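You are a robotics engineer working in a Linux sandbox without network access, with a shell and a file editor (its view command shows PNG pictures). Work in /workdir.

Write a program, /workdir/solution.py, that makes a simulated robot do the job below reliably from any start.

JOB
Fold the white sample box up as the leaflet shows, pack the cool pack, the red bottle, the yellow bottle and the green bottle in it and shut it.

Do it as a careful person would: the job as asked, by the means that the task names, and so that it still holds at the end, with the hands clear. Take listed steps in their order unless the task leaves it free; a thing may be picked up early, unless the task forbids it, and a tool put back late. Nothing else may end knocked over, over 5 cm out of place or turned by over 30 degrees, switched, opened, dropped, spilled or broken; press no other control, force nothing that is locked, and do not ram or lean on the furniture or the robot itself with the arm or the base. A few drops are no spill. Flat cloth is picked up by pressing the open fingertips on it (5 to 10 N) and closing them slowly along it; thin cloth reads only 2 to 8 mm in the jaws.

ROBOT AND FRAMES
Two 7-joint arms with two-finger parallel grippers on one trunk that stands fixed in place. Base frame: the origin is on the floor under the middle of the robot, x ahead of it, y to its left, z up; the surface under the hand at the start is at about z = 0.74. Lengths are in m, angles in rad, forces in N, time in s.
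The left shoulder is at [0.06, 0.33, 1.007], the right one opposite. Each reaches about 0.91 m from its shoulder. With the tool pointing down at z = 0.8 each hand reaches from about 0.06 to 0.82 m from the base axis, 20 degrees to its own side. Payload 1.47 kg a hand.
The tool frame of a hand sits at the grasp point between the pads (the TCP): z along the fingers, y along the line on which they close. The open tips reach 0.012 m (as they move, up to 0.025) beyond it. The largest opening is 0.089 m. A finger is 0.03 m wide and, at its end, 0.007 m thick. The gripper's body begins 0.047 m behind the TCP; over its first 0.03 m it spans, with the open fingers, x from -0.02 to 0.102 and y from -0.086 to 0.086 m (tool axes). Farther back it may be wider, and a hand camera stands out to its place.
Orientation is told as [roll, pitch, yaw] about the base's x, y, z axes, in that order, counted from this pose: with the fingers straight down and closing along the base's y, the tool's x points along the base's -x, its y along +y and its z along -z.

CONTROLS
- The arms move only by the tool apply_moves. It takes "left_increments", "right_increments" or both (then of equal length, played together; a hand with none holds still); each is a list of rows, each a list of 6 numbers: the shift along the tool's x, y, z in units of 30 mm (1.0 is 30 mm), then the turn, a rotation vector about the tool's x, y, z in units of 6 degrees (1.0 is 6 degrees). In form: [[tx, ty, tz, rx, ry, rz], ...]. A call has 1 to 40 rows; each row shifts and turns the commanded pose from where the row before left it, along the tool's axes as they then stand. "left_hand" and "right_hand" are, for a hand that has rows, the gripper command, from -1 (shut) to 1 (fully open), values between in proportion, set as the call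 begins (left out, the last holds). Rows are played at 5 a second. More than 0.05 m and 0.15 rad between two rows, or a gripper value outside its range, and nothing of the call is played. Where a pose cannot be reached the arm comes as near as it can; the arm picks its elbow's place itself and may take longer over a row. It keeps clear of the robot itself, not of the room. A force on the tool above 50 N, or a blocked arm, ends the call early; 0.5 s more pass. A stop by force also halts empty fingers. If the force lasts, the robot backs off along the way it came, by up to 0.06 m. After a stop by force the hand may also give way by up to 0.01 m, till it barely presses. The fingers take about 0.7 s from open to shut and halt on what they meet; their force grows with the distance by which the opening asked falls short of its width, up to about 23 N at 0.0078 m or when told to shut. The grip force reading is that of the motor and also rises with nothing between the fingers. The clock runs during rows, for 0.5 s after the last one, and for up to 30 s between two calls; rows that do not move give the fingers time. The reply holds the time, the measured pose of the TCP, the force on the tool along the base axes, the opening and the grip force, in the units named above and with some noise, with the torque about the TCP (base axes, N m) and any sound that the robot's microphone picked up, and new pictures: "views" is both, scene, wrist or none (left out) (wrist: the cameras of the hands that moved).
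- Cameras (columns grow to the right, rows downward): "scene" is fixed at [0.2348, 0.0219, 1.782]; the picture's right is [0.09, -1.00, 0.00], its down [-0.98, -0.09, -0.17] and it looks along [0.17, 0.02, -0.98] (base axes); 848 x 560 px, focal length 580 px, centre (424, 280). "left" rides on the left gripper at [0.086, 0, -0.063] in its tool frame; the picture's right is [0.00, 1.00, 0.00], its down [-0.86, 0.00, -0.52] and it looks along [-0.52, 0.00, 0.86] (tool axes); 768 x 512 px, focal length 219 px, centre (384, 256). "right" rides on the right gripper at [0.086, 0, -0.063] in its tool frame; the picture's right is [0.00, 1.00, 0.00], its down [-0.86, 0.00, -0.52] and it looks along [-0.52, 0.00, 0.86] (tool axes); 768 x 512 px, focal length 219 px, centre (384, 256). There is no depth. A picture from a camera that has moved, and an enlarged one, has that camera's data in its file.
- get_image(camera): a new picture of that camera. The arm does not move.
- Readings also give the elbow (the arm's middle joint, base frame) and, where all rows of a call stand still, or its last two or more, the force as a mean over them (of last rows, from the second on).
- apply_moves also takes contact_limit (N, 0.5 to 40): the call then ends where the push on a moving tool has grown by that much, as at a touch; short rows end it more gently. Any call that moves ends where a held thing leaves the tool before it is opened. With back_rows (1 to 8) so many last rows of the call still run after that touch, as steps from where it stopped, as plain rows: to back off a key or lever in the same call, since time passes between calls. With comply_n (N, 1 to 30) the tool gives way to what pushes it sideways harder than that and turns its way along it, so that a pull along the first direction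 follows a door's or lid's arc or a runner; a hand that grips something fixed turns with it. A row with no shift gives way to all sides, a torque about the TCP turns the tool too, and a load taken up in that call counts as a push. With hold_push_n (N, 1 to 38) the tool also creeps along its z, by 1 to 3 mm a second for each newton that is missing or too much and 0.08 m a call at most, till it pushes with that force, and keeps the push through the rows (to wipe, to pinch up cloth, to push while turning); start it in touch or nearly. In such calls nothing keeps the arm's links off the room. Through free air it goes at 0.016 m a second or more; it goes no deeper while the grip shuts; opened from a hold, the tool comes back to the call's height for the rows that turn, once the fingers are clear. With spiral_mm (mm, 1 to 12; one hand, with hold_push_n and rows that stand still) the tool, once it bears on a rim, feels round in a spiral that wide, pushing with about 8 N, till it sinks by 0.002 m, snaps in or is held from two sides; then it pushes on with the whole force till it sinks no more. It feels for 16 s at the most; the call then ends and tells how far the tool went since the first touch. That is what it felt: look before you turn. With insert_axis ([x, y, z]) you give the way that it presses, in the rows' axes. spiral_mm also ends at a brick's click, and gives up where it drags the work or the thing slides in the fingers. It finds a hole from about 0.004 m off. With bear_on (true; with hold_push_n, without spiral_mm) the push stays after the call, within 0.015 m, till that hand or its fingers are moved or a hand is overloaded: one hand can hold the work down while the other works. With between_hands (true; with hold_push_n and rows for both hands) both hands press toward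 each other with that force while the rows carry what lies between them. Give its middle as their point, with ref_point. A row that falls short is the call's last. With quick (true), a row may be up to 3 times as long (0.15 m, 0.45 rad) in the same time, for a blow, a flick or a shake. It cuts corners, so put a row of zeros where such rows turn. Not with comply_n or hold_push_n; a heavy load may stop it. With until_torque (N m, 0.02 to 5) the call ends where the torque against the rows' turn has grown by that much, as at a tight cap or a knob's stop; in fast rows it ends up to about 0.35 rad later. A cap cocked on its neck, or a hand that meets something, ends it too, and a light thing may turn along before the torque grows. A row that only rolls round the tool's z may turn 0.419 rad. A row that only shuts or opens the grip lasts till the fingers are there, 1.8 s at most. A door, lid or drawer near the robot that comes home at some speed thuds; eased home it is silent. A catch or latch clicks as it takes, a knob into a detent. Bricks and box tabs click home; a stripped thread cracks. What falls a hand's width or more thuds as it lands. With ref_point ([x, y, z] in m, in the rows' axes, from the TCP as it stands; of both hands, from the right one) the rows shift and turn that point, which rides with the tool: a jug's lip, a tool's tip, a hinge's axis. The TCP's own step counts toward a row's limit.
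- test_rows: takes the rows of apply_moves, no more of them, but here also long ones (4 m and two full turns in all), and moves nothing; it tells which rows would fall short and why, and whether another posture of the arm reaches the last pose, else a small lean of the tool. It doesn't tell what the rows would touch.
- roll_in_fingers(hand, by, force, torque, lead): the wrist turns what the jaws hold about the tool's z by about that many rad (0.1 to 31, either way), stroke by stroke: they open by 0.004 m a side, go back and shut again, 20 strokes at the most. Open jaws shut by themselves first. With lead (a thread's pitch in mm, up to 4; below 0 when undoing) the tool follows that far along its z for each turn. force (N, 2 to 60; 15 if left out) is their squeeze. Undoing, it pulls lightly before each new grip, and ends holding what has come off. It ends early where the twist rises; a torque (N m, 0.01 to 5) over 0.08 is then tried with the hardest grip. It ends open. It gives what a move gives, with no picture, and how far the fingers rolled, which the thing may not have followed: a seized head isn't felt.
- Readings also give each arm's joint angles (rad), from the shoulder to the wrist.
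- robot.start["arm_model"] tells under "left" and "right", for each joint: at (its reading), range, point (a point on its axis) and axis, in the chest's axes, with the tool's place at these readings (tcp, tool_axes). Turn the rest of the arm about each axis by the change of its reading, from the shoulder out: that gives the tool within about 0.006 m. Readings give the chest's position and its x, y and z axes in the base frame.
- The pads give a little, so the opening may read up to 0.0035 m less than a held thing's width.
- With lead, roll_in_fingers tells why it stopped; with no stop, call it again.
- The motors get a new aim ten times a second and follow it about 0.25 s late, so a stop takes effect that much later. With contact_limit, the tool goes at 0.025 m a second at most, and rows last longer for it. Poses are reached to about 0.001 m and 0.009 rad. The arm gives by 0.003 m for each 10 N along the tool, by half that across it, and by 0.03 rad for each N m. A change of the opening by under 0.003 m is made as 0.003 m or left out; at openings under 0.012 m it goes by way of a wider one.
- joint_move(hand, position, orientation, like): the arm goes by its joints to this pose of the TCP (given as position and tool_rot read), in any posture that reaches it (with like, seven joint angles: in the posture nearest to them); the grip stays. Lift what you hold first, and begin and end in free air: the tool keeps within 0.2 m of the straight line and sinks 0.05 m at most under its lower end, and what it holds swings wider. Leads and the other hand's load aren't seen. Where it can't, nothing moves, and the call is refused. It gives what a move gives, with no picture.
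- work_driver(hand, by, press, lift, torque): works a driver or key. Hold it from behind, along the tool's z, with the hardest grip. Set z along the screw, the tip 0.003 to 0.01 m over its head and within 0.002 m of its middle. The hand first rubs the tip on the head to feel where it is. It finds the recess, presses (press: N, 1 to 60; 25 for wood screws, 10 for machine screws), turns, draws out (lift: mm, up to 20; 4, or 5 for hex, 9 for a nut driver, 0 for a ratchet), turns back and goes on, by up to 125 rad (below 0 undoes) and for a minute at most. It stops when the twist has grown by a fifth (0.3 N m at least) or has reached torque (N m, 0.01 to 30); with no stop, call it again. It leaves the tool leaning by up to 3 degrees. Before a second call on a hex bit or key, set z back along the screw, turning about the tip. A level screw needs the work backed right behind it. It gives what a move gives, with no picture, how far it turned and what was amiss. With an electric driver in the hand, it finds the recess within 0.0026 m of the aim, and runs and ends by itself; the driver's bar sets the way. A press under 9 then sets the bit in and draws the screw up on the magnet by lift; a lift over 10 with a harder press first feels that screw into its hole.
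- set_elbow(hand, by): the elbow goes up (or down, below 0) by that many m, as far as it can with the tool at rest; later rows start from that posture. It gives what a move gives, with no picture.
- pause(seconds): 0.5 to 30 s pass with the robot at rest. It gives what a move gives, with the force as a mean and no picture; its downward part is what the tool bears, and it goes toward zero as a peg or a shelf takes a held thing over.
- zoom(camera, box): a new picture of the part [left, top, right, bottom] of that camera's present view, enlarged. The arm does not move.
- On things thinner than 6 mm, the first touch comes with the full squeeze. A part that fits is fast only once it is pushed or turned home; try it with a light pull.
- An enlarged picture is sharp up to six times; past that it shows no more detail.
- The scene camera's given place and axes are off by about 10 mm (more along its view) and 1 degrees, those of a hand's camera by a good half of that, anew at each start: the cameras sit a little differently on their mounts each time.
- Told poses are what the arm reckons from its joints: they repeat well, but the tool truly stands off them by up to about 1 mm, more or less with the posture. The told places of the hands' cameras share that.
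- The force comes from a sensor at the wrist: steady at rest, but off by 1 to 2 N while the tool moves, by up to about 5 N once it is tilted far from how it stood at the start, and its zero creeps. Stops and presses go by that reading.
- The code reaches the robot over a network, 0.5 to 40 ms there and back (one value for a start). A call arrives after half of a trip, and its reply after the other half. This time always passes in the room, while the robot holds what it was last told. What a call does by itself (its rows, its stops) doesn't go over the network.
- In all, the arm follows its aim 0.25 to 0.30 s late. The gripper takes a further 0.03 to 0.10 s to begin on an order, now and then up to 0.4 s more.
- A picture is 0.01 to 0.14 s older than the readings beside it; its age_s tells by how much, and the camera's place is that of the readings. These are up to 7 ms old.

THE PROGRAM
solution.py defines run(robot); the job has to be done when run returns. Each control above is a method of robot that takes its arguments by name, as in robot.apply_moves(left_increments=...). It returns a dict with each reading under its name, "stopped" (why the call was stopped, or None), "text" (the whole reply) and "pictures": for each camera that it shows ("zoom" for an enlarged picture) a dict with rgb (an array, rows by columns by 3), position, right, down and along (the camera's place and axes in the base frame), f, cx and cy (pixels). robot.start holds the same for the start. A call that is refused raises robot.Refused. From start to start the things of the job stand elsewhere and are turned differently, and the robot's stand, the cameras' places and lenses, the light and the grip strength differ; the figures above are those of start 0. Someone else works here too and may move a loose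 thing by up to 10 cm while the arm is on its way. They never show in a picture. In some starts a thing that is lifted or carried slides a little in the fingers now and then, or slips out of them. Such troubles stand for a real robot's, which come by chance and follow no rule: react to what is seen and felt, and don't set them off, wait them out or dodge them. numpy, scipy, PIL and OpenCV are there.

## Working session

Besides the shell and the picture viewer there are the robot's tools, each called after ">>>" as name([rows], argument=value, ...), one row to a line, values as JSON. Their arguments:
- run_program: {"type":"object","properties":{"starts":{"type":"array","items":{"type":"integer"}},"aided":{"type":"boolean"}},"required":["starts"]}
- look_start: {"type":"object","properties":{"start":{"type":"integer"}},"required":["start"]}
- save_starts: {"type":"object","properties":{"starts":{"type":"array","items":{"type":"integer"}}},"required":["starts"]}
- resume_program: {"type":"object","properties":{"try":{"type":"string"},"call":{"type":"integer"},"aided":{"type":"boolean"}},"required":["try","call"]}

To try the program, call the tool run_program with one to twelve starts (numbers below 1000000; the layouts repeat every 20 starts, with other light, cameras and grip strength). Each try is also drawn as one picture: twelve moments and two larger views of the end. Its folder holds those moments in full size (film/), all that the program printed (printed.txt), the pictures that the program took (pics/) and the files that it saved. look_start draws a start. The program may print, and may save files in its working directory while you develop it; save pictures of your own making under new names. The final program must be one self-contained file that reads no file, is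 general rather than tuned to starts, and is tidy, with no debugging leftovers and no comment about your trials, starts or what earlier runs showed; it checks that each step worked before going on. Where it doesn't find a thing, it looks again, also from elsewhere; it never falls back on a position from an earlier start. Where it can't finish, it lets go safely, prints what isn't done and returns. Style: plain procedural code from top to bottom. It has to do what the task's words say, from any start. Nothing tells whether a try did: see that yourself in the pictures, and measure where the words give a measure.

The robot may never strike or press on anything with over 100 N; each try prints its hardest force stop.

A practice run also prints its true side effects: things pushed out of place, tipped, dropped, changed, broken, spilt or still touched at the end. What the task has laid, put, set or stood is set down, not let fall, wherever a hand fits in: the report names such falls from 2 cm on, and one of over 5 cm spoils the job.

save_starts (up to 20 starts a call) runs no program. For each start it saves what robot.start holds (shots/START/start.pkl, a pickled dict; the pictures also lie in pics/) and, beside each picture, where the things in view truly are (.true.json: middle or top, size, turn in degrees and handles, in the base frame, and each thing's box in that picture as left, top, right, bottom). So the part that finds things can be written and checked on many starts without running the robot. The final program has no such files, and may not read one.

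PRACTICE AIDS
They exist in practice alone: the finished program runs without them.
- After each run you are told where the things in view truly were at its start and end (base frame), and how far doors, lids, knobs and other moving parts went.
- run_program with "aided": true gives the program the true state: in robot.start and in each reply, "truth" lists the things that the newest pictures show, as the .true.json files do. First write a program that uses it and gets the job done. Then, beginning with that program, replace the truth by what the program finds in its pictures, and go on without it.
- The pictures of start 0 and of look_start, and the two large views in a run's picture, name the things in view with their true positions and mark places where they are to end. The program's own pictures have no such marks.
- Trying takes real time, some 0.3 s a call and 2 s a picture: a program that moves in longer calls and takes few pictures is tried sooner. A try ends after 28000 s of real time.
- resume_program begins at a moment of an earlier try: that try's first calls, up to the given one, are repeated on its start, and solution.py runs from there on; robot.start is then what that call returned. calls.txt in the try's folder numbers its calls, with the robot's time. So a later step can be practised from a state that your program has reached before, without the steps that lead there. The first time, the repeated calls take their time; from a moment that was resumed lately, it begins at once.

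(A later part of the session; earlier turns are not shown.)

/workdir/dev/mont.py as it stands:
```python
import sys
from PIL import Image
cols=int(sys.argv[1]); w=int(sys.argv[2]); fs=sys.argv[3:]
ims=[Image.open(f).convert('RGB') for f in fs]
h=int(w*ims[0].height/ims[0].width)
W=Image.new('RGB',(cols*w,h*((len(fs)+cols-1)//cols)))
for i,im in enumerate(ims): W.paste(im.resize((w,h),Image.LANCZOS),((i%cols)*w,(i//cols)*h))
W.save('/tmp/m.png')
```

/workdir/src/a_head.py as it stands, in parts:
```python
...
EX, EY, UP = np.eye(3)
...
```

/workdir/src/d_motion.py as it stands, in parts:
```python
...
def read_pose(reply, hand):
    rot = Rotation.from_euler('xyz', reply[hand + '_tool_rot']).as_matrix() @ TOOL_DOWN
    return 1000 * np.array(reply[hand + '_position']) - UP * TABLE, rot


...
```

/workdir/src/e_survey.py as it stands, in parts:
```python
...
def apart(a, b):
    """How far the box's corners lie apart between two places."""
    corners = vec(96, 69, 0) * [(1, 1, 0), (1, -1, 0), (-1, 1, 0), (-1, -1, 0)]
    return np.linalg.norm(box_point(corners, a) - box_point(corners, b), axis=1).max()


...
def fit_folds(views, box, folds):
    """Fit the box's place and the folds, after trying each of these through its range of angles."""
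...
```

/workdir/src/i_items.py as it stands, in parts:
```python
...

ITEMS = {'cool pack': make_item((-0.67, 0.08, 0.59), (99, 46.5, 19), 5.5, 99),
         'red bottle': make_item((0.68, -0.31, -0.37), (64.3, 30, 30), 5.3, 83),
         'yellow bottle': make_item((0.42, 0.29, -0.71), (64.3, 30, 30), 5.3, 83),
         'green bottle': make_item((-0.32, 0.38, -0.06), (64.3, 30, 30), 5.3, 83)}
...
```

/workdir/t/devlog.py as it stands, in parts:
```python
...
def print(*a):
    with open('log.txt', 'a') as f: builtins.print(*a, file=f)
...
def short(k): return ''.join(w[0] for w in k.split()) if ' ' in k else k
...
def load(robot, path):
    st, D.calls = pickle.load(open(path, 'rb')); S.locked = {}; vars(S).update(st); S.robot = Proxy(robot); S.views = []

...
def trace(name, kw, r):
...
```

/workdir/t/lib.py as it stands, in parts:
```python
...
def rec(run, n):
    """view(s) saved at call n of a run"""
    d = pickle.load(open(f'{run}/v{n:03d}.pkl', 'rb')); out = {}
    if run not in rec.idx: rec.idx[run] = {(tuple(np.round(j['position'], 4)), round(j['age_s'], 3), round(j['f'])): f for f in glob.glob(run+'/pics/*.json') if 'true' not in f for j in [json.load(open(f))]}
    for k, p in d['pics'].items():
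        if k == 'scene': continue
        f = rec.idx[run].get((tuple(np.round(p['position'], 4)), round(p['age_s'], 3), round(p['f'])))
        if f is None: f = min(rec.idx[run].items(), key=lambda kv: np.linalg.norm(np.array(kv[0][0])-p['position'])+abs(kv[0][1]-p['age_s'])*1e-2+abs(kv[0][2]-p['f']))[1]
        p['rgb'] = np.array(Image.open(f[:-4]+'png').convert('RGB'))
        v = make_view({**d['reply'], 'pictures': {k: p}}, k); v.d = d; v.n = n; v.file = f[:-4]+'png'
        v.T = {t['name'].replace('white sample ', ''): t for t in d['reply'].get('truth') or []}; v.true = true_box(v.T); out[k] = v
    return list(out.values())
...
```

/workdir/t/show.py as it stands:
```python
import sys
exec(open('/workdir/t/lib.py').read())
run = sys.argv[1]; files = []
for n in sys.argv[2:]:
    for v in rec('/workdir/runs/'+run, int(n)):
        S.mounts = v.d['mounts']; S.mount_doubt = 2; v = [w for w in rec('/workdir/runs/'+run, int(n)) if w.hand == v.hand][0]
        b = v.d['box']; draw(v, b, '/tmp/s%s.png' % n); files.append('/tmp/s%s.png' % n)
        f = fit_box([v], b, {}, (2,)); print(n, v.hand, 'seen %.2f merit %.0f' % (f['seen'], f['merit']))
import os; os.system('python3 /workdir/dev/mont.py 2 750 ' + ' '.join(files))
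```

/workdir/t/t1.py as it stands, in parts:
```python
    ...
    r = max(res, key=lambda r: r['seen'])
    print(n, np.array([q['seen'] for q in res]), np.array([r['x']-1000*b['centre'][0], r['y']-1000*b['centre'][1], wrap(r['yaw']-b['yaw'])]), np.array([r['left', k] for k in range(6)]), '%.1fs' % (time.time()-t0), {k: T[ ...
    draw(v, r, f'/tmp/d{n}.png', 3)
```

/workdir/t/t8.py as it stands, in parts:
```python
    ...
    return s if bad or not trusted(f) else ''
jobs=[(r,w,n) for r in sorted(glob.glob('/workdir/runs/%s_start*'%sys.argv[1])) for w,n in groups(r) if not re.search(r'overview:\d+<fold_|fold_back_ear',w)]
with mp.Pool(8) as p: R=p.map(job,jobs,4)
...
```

```bash
cd /workdir && for s in 2 9 11 12 17 18 19 0 3 4 7; do echo "== $s"; grep -E 'raise_front:(1063|1065|1067|1068|1072)|roll_front:(1096|1098|1099|1108)' runs/067_start$s/trace.txt | grep -v ' right true' | sed -E 's/<[a-z_]*:[0-9]*//g; s/^[0-9]* [a-z_]*://; s/ +/ /g; s/\[ /[/g; s/ \]/]/g; s/tip//g; s/front 8.*//' | grep -E '^(1065|1067|703|1098|1099)' | cut -c1-110; done; grep -c 'roll_front:1093' runs/067_start*/trace.txt | tr '\n' ' '; grep -c 'squeeze_front:1131' runs/067_start*/trace.txt | tr '\n' ' '
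```

```text
== 2
1065 | L9 [-96.3 14.8 8.3] F[-1. 2.9 2.9] g3.6 | R9 [21.5 -137.3 5.7] F[1. -3.9 -0.5] g0.0
1067 | L6 [-96.1 14. 3.5] F[-0.4 3.5 15.1] g3.6
703 left true [0.5 2.9] 1.1 
1098 | L0 [-94.4 12.4 3.2] F[0.7 4.1 12.5] g4.3 | R7 [83.8 -60.1 52.] F[1.6 -5.3 0.6] g80.0
1099 | L0 [-96.6 12.7 3.1] F[-3.9 5.1 13.] g5.6 | R11 [66.4 -19.4 47.] F[2.8 -1. 3.4] g79.6
== 9
1065 | L9 [-95.9 14.5 8.9] F[-0.9 3.3 4.2] g4.0 | R9 [22.5 -137.1 5.] F[1.4 -3.6 -1.] g0.0
1067 | L6 [-95.7 12. 3.4] F[-1.2 3.2 14.4] g4.0
703 left true [1.2 6.8] 2.8 
1098 | L0 [-95.5 10.2 3.] F[0.7 3.2 13.3] g5.6 | R7 [83.3 -60.5 51.2] F[1.7 -5.5 -0.5] g80.4
1099 | L0 [-98.6 10.8 2.8] F[-5.2 4.7 13.4] g8.0 | R11 [66.7 -20.3 44.9] F[3.6 -3.6 1.2] g81.2
1098 | L0 [-96.8 9.9 2.9] F[-1.2 1.9 15.] g7.2 | R7 [81. -60.2 49.7] F[0.3 -0.6 -0.4] g80.0
1099 | L0 [-98.3 10.2 2.8] F[-3.7 2.9 14.7] g7.6 | R11 [64.4 -23.1 40.4] F[4.6 -2.8 -0.1] g80.8
== 11
1065 | L9 [-95.9 13.9 8.7] F[-1. 2.3 4.8] g3.7 | R9 [20.9 -138.4 5.8] F[1.4 -4. -0.9] g0.0
1067 | L6 [-96.2 13. 3.3] F[1.6 3. 13.8] g3.7
703 left true [0.6 4.8] 1.4 
1098 | L0 [-96.9 8.8 3.] F[0.7 4.3 11.9] g4.8 | R7 [82.7 -62. 52.] F[1.7 -5.4 -0.2] g79.9
1099 | L0 [-100.1 10.1 3.] F[-5.3 4.5 15.6] g7.1 | R11 [65.8 -21.7 45.6] F[3.7 -4.2 1.8] g81.9
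1098 | L0 [-96.8 8.7 2.9] F[-0.5 2.2 14.9] g6.1 | R7 [81.5 -59.9 49.9] F[0.2 -1.2 0.] g79.9
1099 | L0 [-97.6 8.8 2.9] F[-1.6 2.4 15.] g6.1 | R11 [62.8 -22.9 40.9] F[3.2 -3. 1.3] g80.9
== 12
1065 | L9 [-96.2 14.5 8.2] F[-1.1 3.2 4.1] g4.8 | R9 [20.7 -136. 5.7] F[1.8 -3.8 -1.5] g0.0
1067 | L7 [-96.4 12.1 3.3] F[1. 5.2 12.6] g4.8
703 left true [0.7 8.6] 3.6 
1098 | L0 [-94.4 8.4 3.] F[2.1 2.4 14.3] g7.3 | R7 [81. -59.8 52.4] F[1.6 -4. 1.9] g80.1
1099 | L0 [-98.5 9.9 2.9] F[-4.9 4.9 15.] g8.7 | R11 [66.9 -20. 45.1] F[5.7 -3.5 3.3] g80.9
1098 | L0 [-96.2 9.2 3.1] F[-0.5 1.3 14.9] g7.6 | R7 [81. -60.1 48.6] F[1.1 0.5 2.4] g80.4
1099 | L0 [-97.3 9.9 3.1] F[-2.9 2.3 14.8] g8.1 | R11 [64. -22.5 40.4] F[5. -1.4 2.2] g81.2
== 17
1065 | L9 [-97.5 14.1 7.3] F[-1. 4.1 1.5] g3.2 | R9 [20.8 -136.6 5.1] F[0.8 -4. -0.4] g0.0
1067 | L6 [-97.1 13.9 6.8] F[-3.3 2.1 27.4] g3.2
703 left true [-0.1 5.6] 1.0 
1098 | L0 [-94.3 11.3 6.3] F[0. 1.7 26.5] g3.2 | R7 [81.6 -60.6 52.] F[0.2 -5.4 0.7] g80.4
1099 | L0 [-94.9 11.7 6.] F[-0.4 2.5 25.7] g3.2 | R11 [64. -20.5 45.2] F[1.9 -2.6 3.1] g79.6
== 18
1065 | L9 [-97.3 14.3 8.7] F[-0.7 4.7 0.2] g3.1 | R9 [20.7 -136.8 6.] F[1.1 -5.1 -0.8] g0.0
1067 | L6 [-97.1 14.3 8.2] F[-2.4 3.2 23.4] g3.1 | R0 [20.7 -136.4 6.3] F[0.5 -4.1 -1.2] g0.0
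703 left true [-0.2 4.7] 0.9 
1098 | L0 [-94.4 11.9 8.] F[1.7 3. 21.4] g3.1 | R7 [82. -60.8 51.3] F[1.1 -4.9 -0.5] g80.4
1099 | L0 [-95.8 12.5 7.9] F[-0.9 4.4 19.6] g3.6 | R11 [63.6 -19.3 46.] F[2. -1.2 2.7] g81.6
== 19
1065 | L9 [-97.5 14. 7.1] F[-0.6 3.1 0.7] g3.2 | R9 [20.4 -137.2 6.4] F[0.3 -4. -0.3] g0.0
1067 | L6 [-97.4 14. 6.9] F[-3.6 2.7 23.7] g3.2
703 left true [-0.8 3.] 0.5 
1098 | L0 [-95.1 13.6 6.4] F[-0.8 1.9 23.2] g3.2 | R7 [82.4 -60.6 52.7] F[1. -4.8 1.1] g80.0
1099 | L0 [-95.4 13.9 6.3] F[-1.2 1.8 23.3] g3.2 | R11 [64.3 -20.5 46.4] F[1.9 -1.4 2.7] g80.3
== 0
1065 | L9 [-96.7 14.8 7.7] F[-0.8 3.7 0.6] g3.3 | R9 [20.5 -137.5 6.5] F[1.1 -4.2 0.3] g0.0
1067 | L6 [-96.2 13.9 4.2] F[-2.6 4.3 16.] g3.3
703 left true [0.2 3.3] 1.0 
1098 | L0 [-95.3 10.7 3.] F[1.4 3.9 12.9] g4.4 | R7 [81.8 -61.8 51.5] F[1.4 -5.4 0.5] g79.9
1099 | L0 [-98.4 11. 3.2] F[-3.9 5.1 12.6] g5.6 | R11 [63.5 -20.5 47.4] F[1.8 -1.4 3.1] g81.8
== 3
1065 | L9 [-96.9 13.6 8.1] F[-0.9 3.4 1.6] g3.2 | R9 [19.8 -136.5 5.6] F[0.7 -3.6 -0.2] g0.0
1067 | L6 [-96.7 13.5 7.6] F[-4.3 0.8 27.] g3.2
703 left true [0.3 2.6] 1.0 
1098 | L0 [-94.6 12.7 7.4] F[0.7 2.3 22.] g3.2 | R7 [81.7 -60. 53.6] F[0.1 -4.8 1.3] g80.8
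1099 | L0 [-95.1 13. 7.3] F[-1.2 2.4 22.6] g3.2 | R11 [63.6 -19.4 46.7] F[2. -1.4 3.2] g79.2
== 4
1065 | L9 [-97.4 13.6 7.9] F[-2. 3.4 3.] g3.5 | R9 [20.5 -135.9 5.3] F[1. -4.1 -0.1] g0.0
1067 | L6 [-97.3 12.2 3.5] F[-1.2 5.2 14.6] g3.5
703 left true [-0.8 3.8] 1.1 
1098 | L0 [-95.4 8.8 2.9] F[0.6 4.4 13.] g4.5 | R7 [82.9 -59.8 51.1] F[1.1 -5.5 0.8] g80.5
1099 | L0 [-98. 9.1 3.1] F[-3.6 5.5 13.3] g5.3 | R11 [64. -19.1 44.9] F[1.8 -1.3 2.6] g79.5
== 7
1065 | L9 [-97.4 14.5 8.4] F[-1.1 4.1 1.2] g3.3 | R9 [20.8 -138.4 5.1] F[1. -4. -0.4] g0.0
1067 | L6 [-97. 14.7 8.] F[-2.8 2.5 24.8] g3.3
703 left true [-0.2 3.9] 1.0 
1098 | L0 [-94.8 11.5 7.6] F[0.4 1. 24.2] g3.3 | R7 [81.7 -62.3 51.4] F[0.4 -5.6 0.2] g80.3
1099 | L0 [-95.6 12.1 7.3] F[-0.1 2.4 22.8] g3.5 | R11 [63.7 -21.8 46.] F[2.1 -2.3 2.7] g80.7
runs/067_start0/trace.txt:1 runs/067_start11/trace.txt:2 runs/067_start12/trace.txt:2 runs/067_start16/trace.txt:3 runs/067_start17/trace.txt:1 runs/067_start18/trace.txt:1 runs/067_start19/trace.txt:1 runs/067_start2/trace.txt:1 runs/067_start3/trace.txt:1 runs/067_start4/trace.txt:1 runs/067_start7/trace.txt:1 runs/067_start9/trace.txt:2 runs/067_start0/trace.txt:2 runs/067_start11/trace.txt:1 runs/067_start12/trace.txt:1 runs/067_start16/trace.txt:6 runs/067_start17/trace.txt:1 runs/067_start18/trace.txt:2 runs/067_start19/trace.txt:1 runs/067_start2/trace.txt:3 runs/067_start3/trace.txt:2 runs/067_start4/trace.txt:1 runs/067_start7/trace.txt:2 runs/067_start9/trace.txt:2 
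```

```bash
cd /workdir && cat > t/x.py <<'E'
exec(open('/workdir/t/lib.py').read())
for s in (12, 2, 9, 11, 17, 18, 19, 0, 3, 4, 7):
    R = '/workdir/runs/067_start%d' % s
    vars(S).update(pickle.load(open(R+'/S_packed.pkl', 'rb'))[0])
    n = [int(l.split()[0]) for l in open(R+'/trace.txt') if 'travel' in l and 'tuck_wings' in l][0]
    vs = rec(R, n+1)+rec(R, n+2); b = vs[0].d['box']
    f = fit_folds(vs, b, {})
    print(s, n, 'seen %.2f merit %.0f apart %.1f' % (f['seen'], f['merit'], apart(f, b)), {short(k) if 0 else k: round(b[k]) for k in ('back', 'lid', 'flap', 'left wing', 'right wing')}, {k: round(f[k]) for k in ('back', 'lid', 'flap')})
E
python3 t/x.py; python3 t/show.py 067_start12 366 367
```

```text
12 365 seen 0.48 merit 148 apart 1.7 {'back': 40, 'lid': -1, 'flap': 56, 'left wing': 49, 'right wing': 52} {'back': 38, 'lid': 1, 'flap': 56}
2 335 seen 0.64 merit 267 apart 2.2 {'back': 40, 'lid': -1, 'flap': 56, 'left wing': 50, 'right wing': 47} {'back': 40, 'lid': 0, 'flap': 55}
9 343 seen 0.83 merit 419 apart 0.9 {'back': 40, 'lid': 0, 'flap': 56, 'left wing': 49, 'right wing': 51} {'back': 40, 'lid': 0, 'flap': 57}
11 354 seen 0.82 merit 409 apart 0.8 {'back': 40, 'lid': -1, 'flap': 56, 'left wing': 49, 'right wing': 50} {'back': 39, 'lid': 1, 'flap': 56}
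17 321 seen 0.75 merit 342 apart 0.8 {'back': 42, 'lid': 1, 'flap': 55, 'left wing': 50, 'right wing': 49} {'back': 40, 'lid': 1, 'flap': 56}
18 349 seen 0.70 merit 319 apart 1.9 {'back': 40, 'lid': -1, 'flap': 55, 'left wing': 51, 'right wing': 50} {'back': 40, 'lid': 0, 'flap': 55}
19 357 seen 0.75 merit 363 apart 2.4 {'back': 39, 'lid': -2, 'flap': 55, 'left wing': 52, 'right wing': 50} {'back': 38, 'lid': 0, 'flap': 56}
0 343 seen 0.74 merit 347 apart 0.7 {'back': 40, 'lid': -1, 'flap': 56, 'left wing': 50, 'right wing': 51} {'back': 39, 'lid': 1, 'flap': 57}
3 357 seen 0.57 merit 219 apart 1.2 {'back': 39, 'lid': 0, 'flap': 56, 'left wing': 52, 'right wing': 50} {'back': 38, 'lid': 1, 'flap': 57}
4 359 seen 0.67 merit 292 apart 0.9 {'back': 42, 'lid': -1, 'flap': 55, 'left wing': 48, 'right wing': 51} {'back': 42, 'lid': 0, 'flap': 56}
7 376 seen 0.76 merit 375 apart 0.8 {'back': 38, 'lid': -1, 'flap': 55, 'left wing': 50, 'right wing': 49} {'back': 37, 'lid': 1, 'flap': 56}
366 left seen 0.44 merit 55
367 right seen 0.40 merit 42
```

View /tmp/m.png

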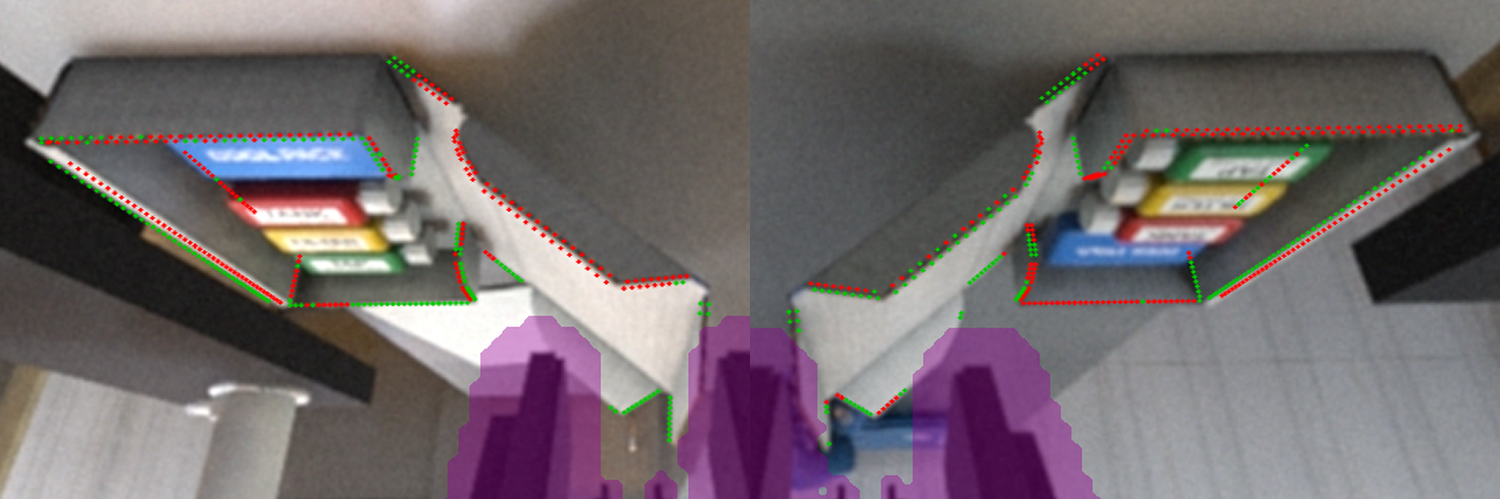

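```bash
cd /workdir && cat > t/dist.py <<'E'
import sys
exec(open('/workdir/t/lib.py').read())
for R in sorted(sum((glob.glob('/workdir/runs/%s_start*' % a) for a in sys.argv[1:]), [])):
    last = {}; out = []
    tr = {int(l.split()[0]): l.split()[1] for l in open(R+'/trace.txt')}
    for f in sorted(glob.glob(R+'/v*.pkl')):
        n = int(f.split('/v')[-1][:-4]); d = pickle.load(open(f, 'rb'))
        pos, rot = read_pose(d['reply'], 'right')
        for t in d['reply'].get('truth') or []:
            k = t['name'].replace('white sample ', '')
            if k in list(ITEMS)+['board', 'box leaflet']:
                c = 1000*np.array(t['centre'])-UP*740; inhand = np.linalg.norm(c-pos) < 35
                if inhand:
                    z = ((c-pos)@rot)[2]
                    if abs(z-(17 if k == 'cool pack' else 4.5)) > 4 or t.get('tilt', 0) > 5: out.append('%d %s slid z%.0f tilt %s' % (n, k, z, t.get('tilt')))
                    last.pop(k, None); continue
                if k in last and np.linalg.norm(c-last[k][1]) > 4 and not (k != 'board' and np.linalg.norm(c-last[k][1]) > 120): out.append('%d-%d %s moved %s (%s)' % (last[k][0], n, k, (c-last[k][1]).round(), tr.get(n, '')[:25]))
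                last[k] = n, c
    for l in open(R+'/trace.txt'):
        m = re.search(r'true \[ *(\S+) +(\S+) *\]', l)
        if m and np.hypot(float(m[1]), float(m[2])) > 14 and not re.search('lay_out|drag|calib', l): out.append('box '+l[:70])
    print(R.split('/')[-1], out)
E
python3 t/dist.py 060 065 067
```

```text
060_start0 []
060_start1 ['323-327 yellow bottle moved [68.  1.  0.] (pick:1436<pack_item:1514<)', '364-373 cool pack moved [-7.  1.  0.] (track:692<tuck_wings:1577)', '364-373 red bottle moved [-6.  1.  0.] (track:692<tuck_wings:1577)', '364-373 yellow bottle moved [-5.  1.  0.] (track:692<tuck_wings:1577)', '364-373 green bottle moved [-5.  1.  0.] (track:692<tuck_wings:1577)', 'box 393  left true [-6.  22.6] -0.1 front 89 top 83 inner 96 back 91 lid 7', 'box 394  right true [-6.  22.6] -0.1 front 89 top 83 inner 96 back 91 lid ']
060_start10 ['284-288 yellow bottle moved [33. 49.  0.] (pick:1436<pack_item:1514<)']
060_start2 []
060_start3 []
060_start4 []
060_start5 []
060_start7 ['338-343 red bottle moved [-4.  1.  0.] (track:692<tuck_flap:1601<)']
060_start8 ['277-287 red bottle moved [-46.  56.   0.] (look_for:1380<pack_item:1)', '321-325 green bottle moved [13. 60.  0.] (pick:1436<pack_item:1514<)', '349 green bottle slid z8 tilt 11']
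060_start9 []
065_start11 []
065_start12 []
065_start13 ['251-255 cool pack moved [-27. -15.   0.] (pick:1448<pack_item:1523<)', '334-342 cool pack moved [-4. -1.  0.] (track:692<tuck_wings:1586)', '334-342 green bottle moved [-4. -1.  0.] (track:692<tuck_wings:1586)']
065_start14 ['363-371 cool pack moved [-9.  0.  0.] (track:692<tuck_wings:1586)', '363-371 red bottle moved [-9.  1.  0.] (track:692<tuck_wings:1586)', '363-371 yellow bottle moved [-8.  1.  0.] (track:692<tuck_wings:1586)', '363-371 green bottle moved [-7.  1.  0.] (track:692<tuck_wings:1586)', '372-377 cool pack moved [-5.  2.  0.] (track:692<tuck_flap:1610<)', '372-377 red bottle moved [-5.  1.  0.] (track:692<tuck_flap:1610<)', '372-377 yellow bottle moved [-6.  1.  0.] (track:692<tuck_flap:1610<)', '372-377 green bottle moved [-7.  1.  0.] (track:692<tuck_flap:1610<)']
065_start15 ['359-364 red bottle moved [-1.  4.  0.] (track:692<tuck_flap:1610<)', '359-364 yellow bottle moved [-1.  4.  0.] (track:692<tuck_flap:1610<)', '359-364 green bottle moved [-1.  4.  0.] (track:692<tuck_flap:1610<)']
065_start16 []
065_start17 ['277 red bottle slid z17 tilt 2', '279 red bottle slid z18 tilt 2', '280 red bottle slid z18 tilt 2', 'box 277 track:692<put:1487<pack_item:1526 right true [-124.8    1. ] 0.1 f', 'box 279  left true [-60.1   1. ] -0.3 front 89 top 85 inner 94 back 40 ls ', 'box 280  right true [-60.1   1. ] -0.3 front 89 top 85 inner 94 back 40 ls']
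065_start18 []
065_start19 []
065_start2 []
065_start9 []
067_start0 ['267-274 cool pack moved [-21. -22.   0.] (pick:1478<pack_item:1553<)']
067_start11 []
067_start12 ['302 cool pack slid z21 tilt 0']
067_start16 ['box 208  left true [ 9.1 15.8] -5.8 front 42 top 55 ls 64 lfe 69 lbe -5 rs', 'box 209  right true [ 9.1 15.8] -5.8 front 42 top 55 ls 64 lfe 69 lbe -5 r']
067_start17 []
067_start18 []
067_start19 ['277-284 cool pack moved [-33. -29.   0.] (pick:1478<pack_item:1553<)', '359-368 cool pack moved [-5. -1.  0.] (track:703<tuck_wings:1616)', '359-368 red bottle moved [-5. -1.  0.] (track:703<tuck_wings:1616)', '359-368 yellow bottle moved [-4. -1.  0.] (track:703<tuck_wings:1616)']
067_start2 []
067_start3 []
067_start4 []
067_start7 ['299 cool pack slid z26 tilt 1', '310-320 red bottle moved [-23.  34.  -3.] (look_for:1413<pack_item:1)', '330 red bottle slid z7 tilt 12', '378-386 cool pack moved [-5.  1.  0.] (track:703<tuck_wings:1616)', '378-386 red bottle moved [-6.  0.  0.] (track:703<tuck_wings:1616)', '378-386 yellow bottle moved [-6.  0.  0.] (track:703<tuck_wings:1616)', '378-386 green bottle moved [-6.  1.  0.] (track:703<tuck_wings:1616)', '387-392 cool pack moved [-5.  0.  0.] (track:703<tuck_flap:1641<)', '387-392 red bottle moved [-5.  0.  0.] (track:703<tuck_flap:1641<)', '387-392 yellow bottle moved [-5.  1.  0.] (track:703<tuck_flap:1641<)']
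067_start9 []
```

```bash
cd /workdir && grep -h 'STOP' runs/06[057]_start*/trace.txt | sed -E 's/^[0-9]+ //; s/ \|.*//; s/:[0-9]+//g' | sort | uniq -c | sort -rn; grep -h 'HEARD' runs/06[057]_start*/log.txt | sed -E 's/.*HEARD//' | sort | uniq -c; grep -c SHORT runs/067_start*/trace.txt | grep -v ':0'; sed -n '308,345p' runs/067_start7/trace.txt | cut -c1-120 | sed 's/<pack_item.*:[0-9]* |/ |/'
```

```text
     43 drag<lay_out
     20 tuck_flap<shut
     19 roll_front<lock_front
     17 put<pack_item<pack
      6 push_wings<tuck_wings<shut
      4 carry<put<pack_item
      3 raise_front
      2 pick<pack_item<pack
      1 squeeze_front<lock_front
      1 lock_front
     24  click, click
308 swing_to:549<fly:591<pick:1477 | R0 tip[276.4  88.2 181.7] F[ 0.7 -0.4  0.6] g88.9
309 fly:592<pick:1477 | R5 tip[276.6  87.6  67.7] F[ 0.7 -0.3  0.6] g88.9
310 pick:1478<pack_item:1553<pack:1573 right true [ 0.3 -0.9] -0.2 top 87 ls 89 lfe 90 lbe 90 lw 50 rs 89 rfe 90 rbe 90 
311 pick:1488 | R3 tip[276.9  88.8  50.3] F[ 0.7 -0.3  0.3] g88.9
312 pick:1489 | R4 tip[276.9  88.8  15.1] F[ 0.6 -0.3  0.5] g88.9
313 pick:1490 | R4 tip[277.   88.8  12.9] F[ 0.6 -0.3  0.7] g82.7
314 carry:1499<put:1516 | R3 tip[276.7  88.8  52.9] F[ 0.5 -0.4 -0.3] g82.7
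315 carry:1499<put:1517 | R34 tip[223.2  51.9  42.3] F[ 0.8 -0.5  0.1] g0.0 STOP
316 pack_item:1560<pack:1573 | R5 tip[223.2  52.   94.6] F[ 0.6 -0.5  0.4] g88.9
317 fly:590<look_for:1412 | R9 tip[269.2   9.6 204.2] F[ 0.6 -0.2  0.2] g88.9
318 swing_to:549<fly:591<look_for:1412 | R0 tip[268.8   9.8 204.7] F[ 0.6 -0.3  0.2] g88.9
319 fly:592<look_for:1412 | R2 tip[268.8   9.7 204.7] F[ 0.5 -0.3  0.2] g88.9
320 look_for:1413<pack_item:1562<pack:1573 right true [ 0.3 -0.9] -0.2 top 87 ls 89 lfe 90 lbe 90 lw 50 rs 89 rfe 90 rbe
321 fly:590<pick:1477 | R9 tip[242.6  62.4 182. ] F[ 0.5 -0.3  0.2] g88.9
322 swing_to:549<fly:591<pick:1477 | R0 tip[242.7  62.4 181.9] F[ 0.5 -0.5  0.1] g88.9
323 fly:592<pick:1477 | R5 tip[242.9  62.3  67.6] F[ 0.8 -0.4  0.2] g88.9
324 pick:1478<pack_item:1553<pack:1573 right true [ 0.4 -0.8] -0.0 back 38 ls 89 lfe 90 lbe 90 lw 50 rs 89 rfe 90 rbe 90
325 pick:1488 | R3 tip[245.3  64.2  49.9] F[ 0.5 -0.2  0.1] g88.9
326 pick:1489 | R4 tip[244.9  64.7  14.8] F[ 0.5 -0.2  0.4] g88.9
327 pick:1490 | R4 tip[244.6  64.8  13.7] F[ 0.6 -0.4  0.6] g84.7
328 carry:1499<put:1516 | R3 tip[244.8  64.5  53.5] F[ 0.5 -0.4 -0.3] g84.7
329 carry:1499<put:1517 | R30 tip[-11.2   1.9  55.3] F[ 0.7 -0.3 -0.2] g84.7
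330 track:703<put:1520<pack_item:1556 right true [ 0.4 -0.8] -0.1 front 89 top 87 inner 92 back 38 ls 89 lfe 90 lbe 90 r
331 carry:1499<put:1524 | R5 tip[-11.2   1.7  55.3] F[ 0.8 -0.3 -0.3] g84.7
332 put:1526 | R5 tip[-11.9   1.9  15.9] F[ 1.  -0.5 -0.2] g84.5 STOP
333 put:1529 | R4 tip[-12.2   2.   18. ] F[ 0.9 -0.4  0.2] g88.9
334 put:1530 | R5 tip[-12.    1.3  80.1] F[ 0.7 -0.5  0.1] g88.9
335 travel:584<look_in:1538 | R15 tip[  0.5 -62.2 142.5] F[ 0.8 -0.4  0.3] g88.9
336 track:703<look_in:1539<pack_item:1557 right true [ 0.4 -0.8] -0.1 front 89 top 87 inner 92 back 38 ls 89 lfe 90 lbe 
337 look_in:1541<pack_item:1557<pack:1573 right true [ 0.5 -0.5] -0.1 front 89 top 87 inner 92 back 38 ls 89 lfe 90 lbe 
338 fly:590<pick:1477 | R14 tip[311.8 139.1 181.9] F[ 0.7 -0.3  0.2] g88.9
339 swing_to:549<fly:591<pick:1477 | R0 tip[311.  138.2 182. ] F[ 0.6 -0.2  0.3] g88.9
340 fly:592<pick:1477 | R5 tip[311.2 138.1  67.7] F[ 0.6 -0.3  0.3] g88.9
341 pick:1478<pack_item:1553<pack:1573 right true [ 0.4 -0.6] -0.3 top 87 inner 92 ls 89 lfe 90 lbe 90 lw 50 rs 89 rbe 9
342 pick:1488 | R3 tip[311.  138.5  50. ] F[0.6 0.1 0.2] g88.9
343 pick:1489 | R4 tip[310.6 138.2  14.8] F[ 0.7 -0.2  0.2] g88.9
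344 pick:1490 | R4 tip[310.6 138.3  12.7] F[ 0.6 -0.3  0.4] g82.7
345 carry:1499<put:1516 | R3 tip[310.5 138.5  52.4] F[ 0.7 -0.1 -0.4] g82.7
```

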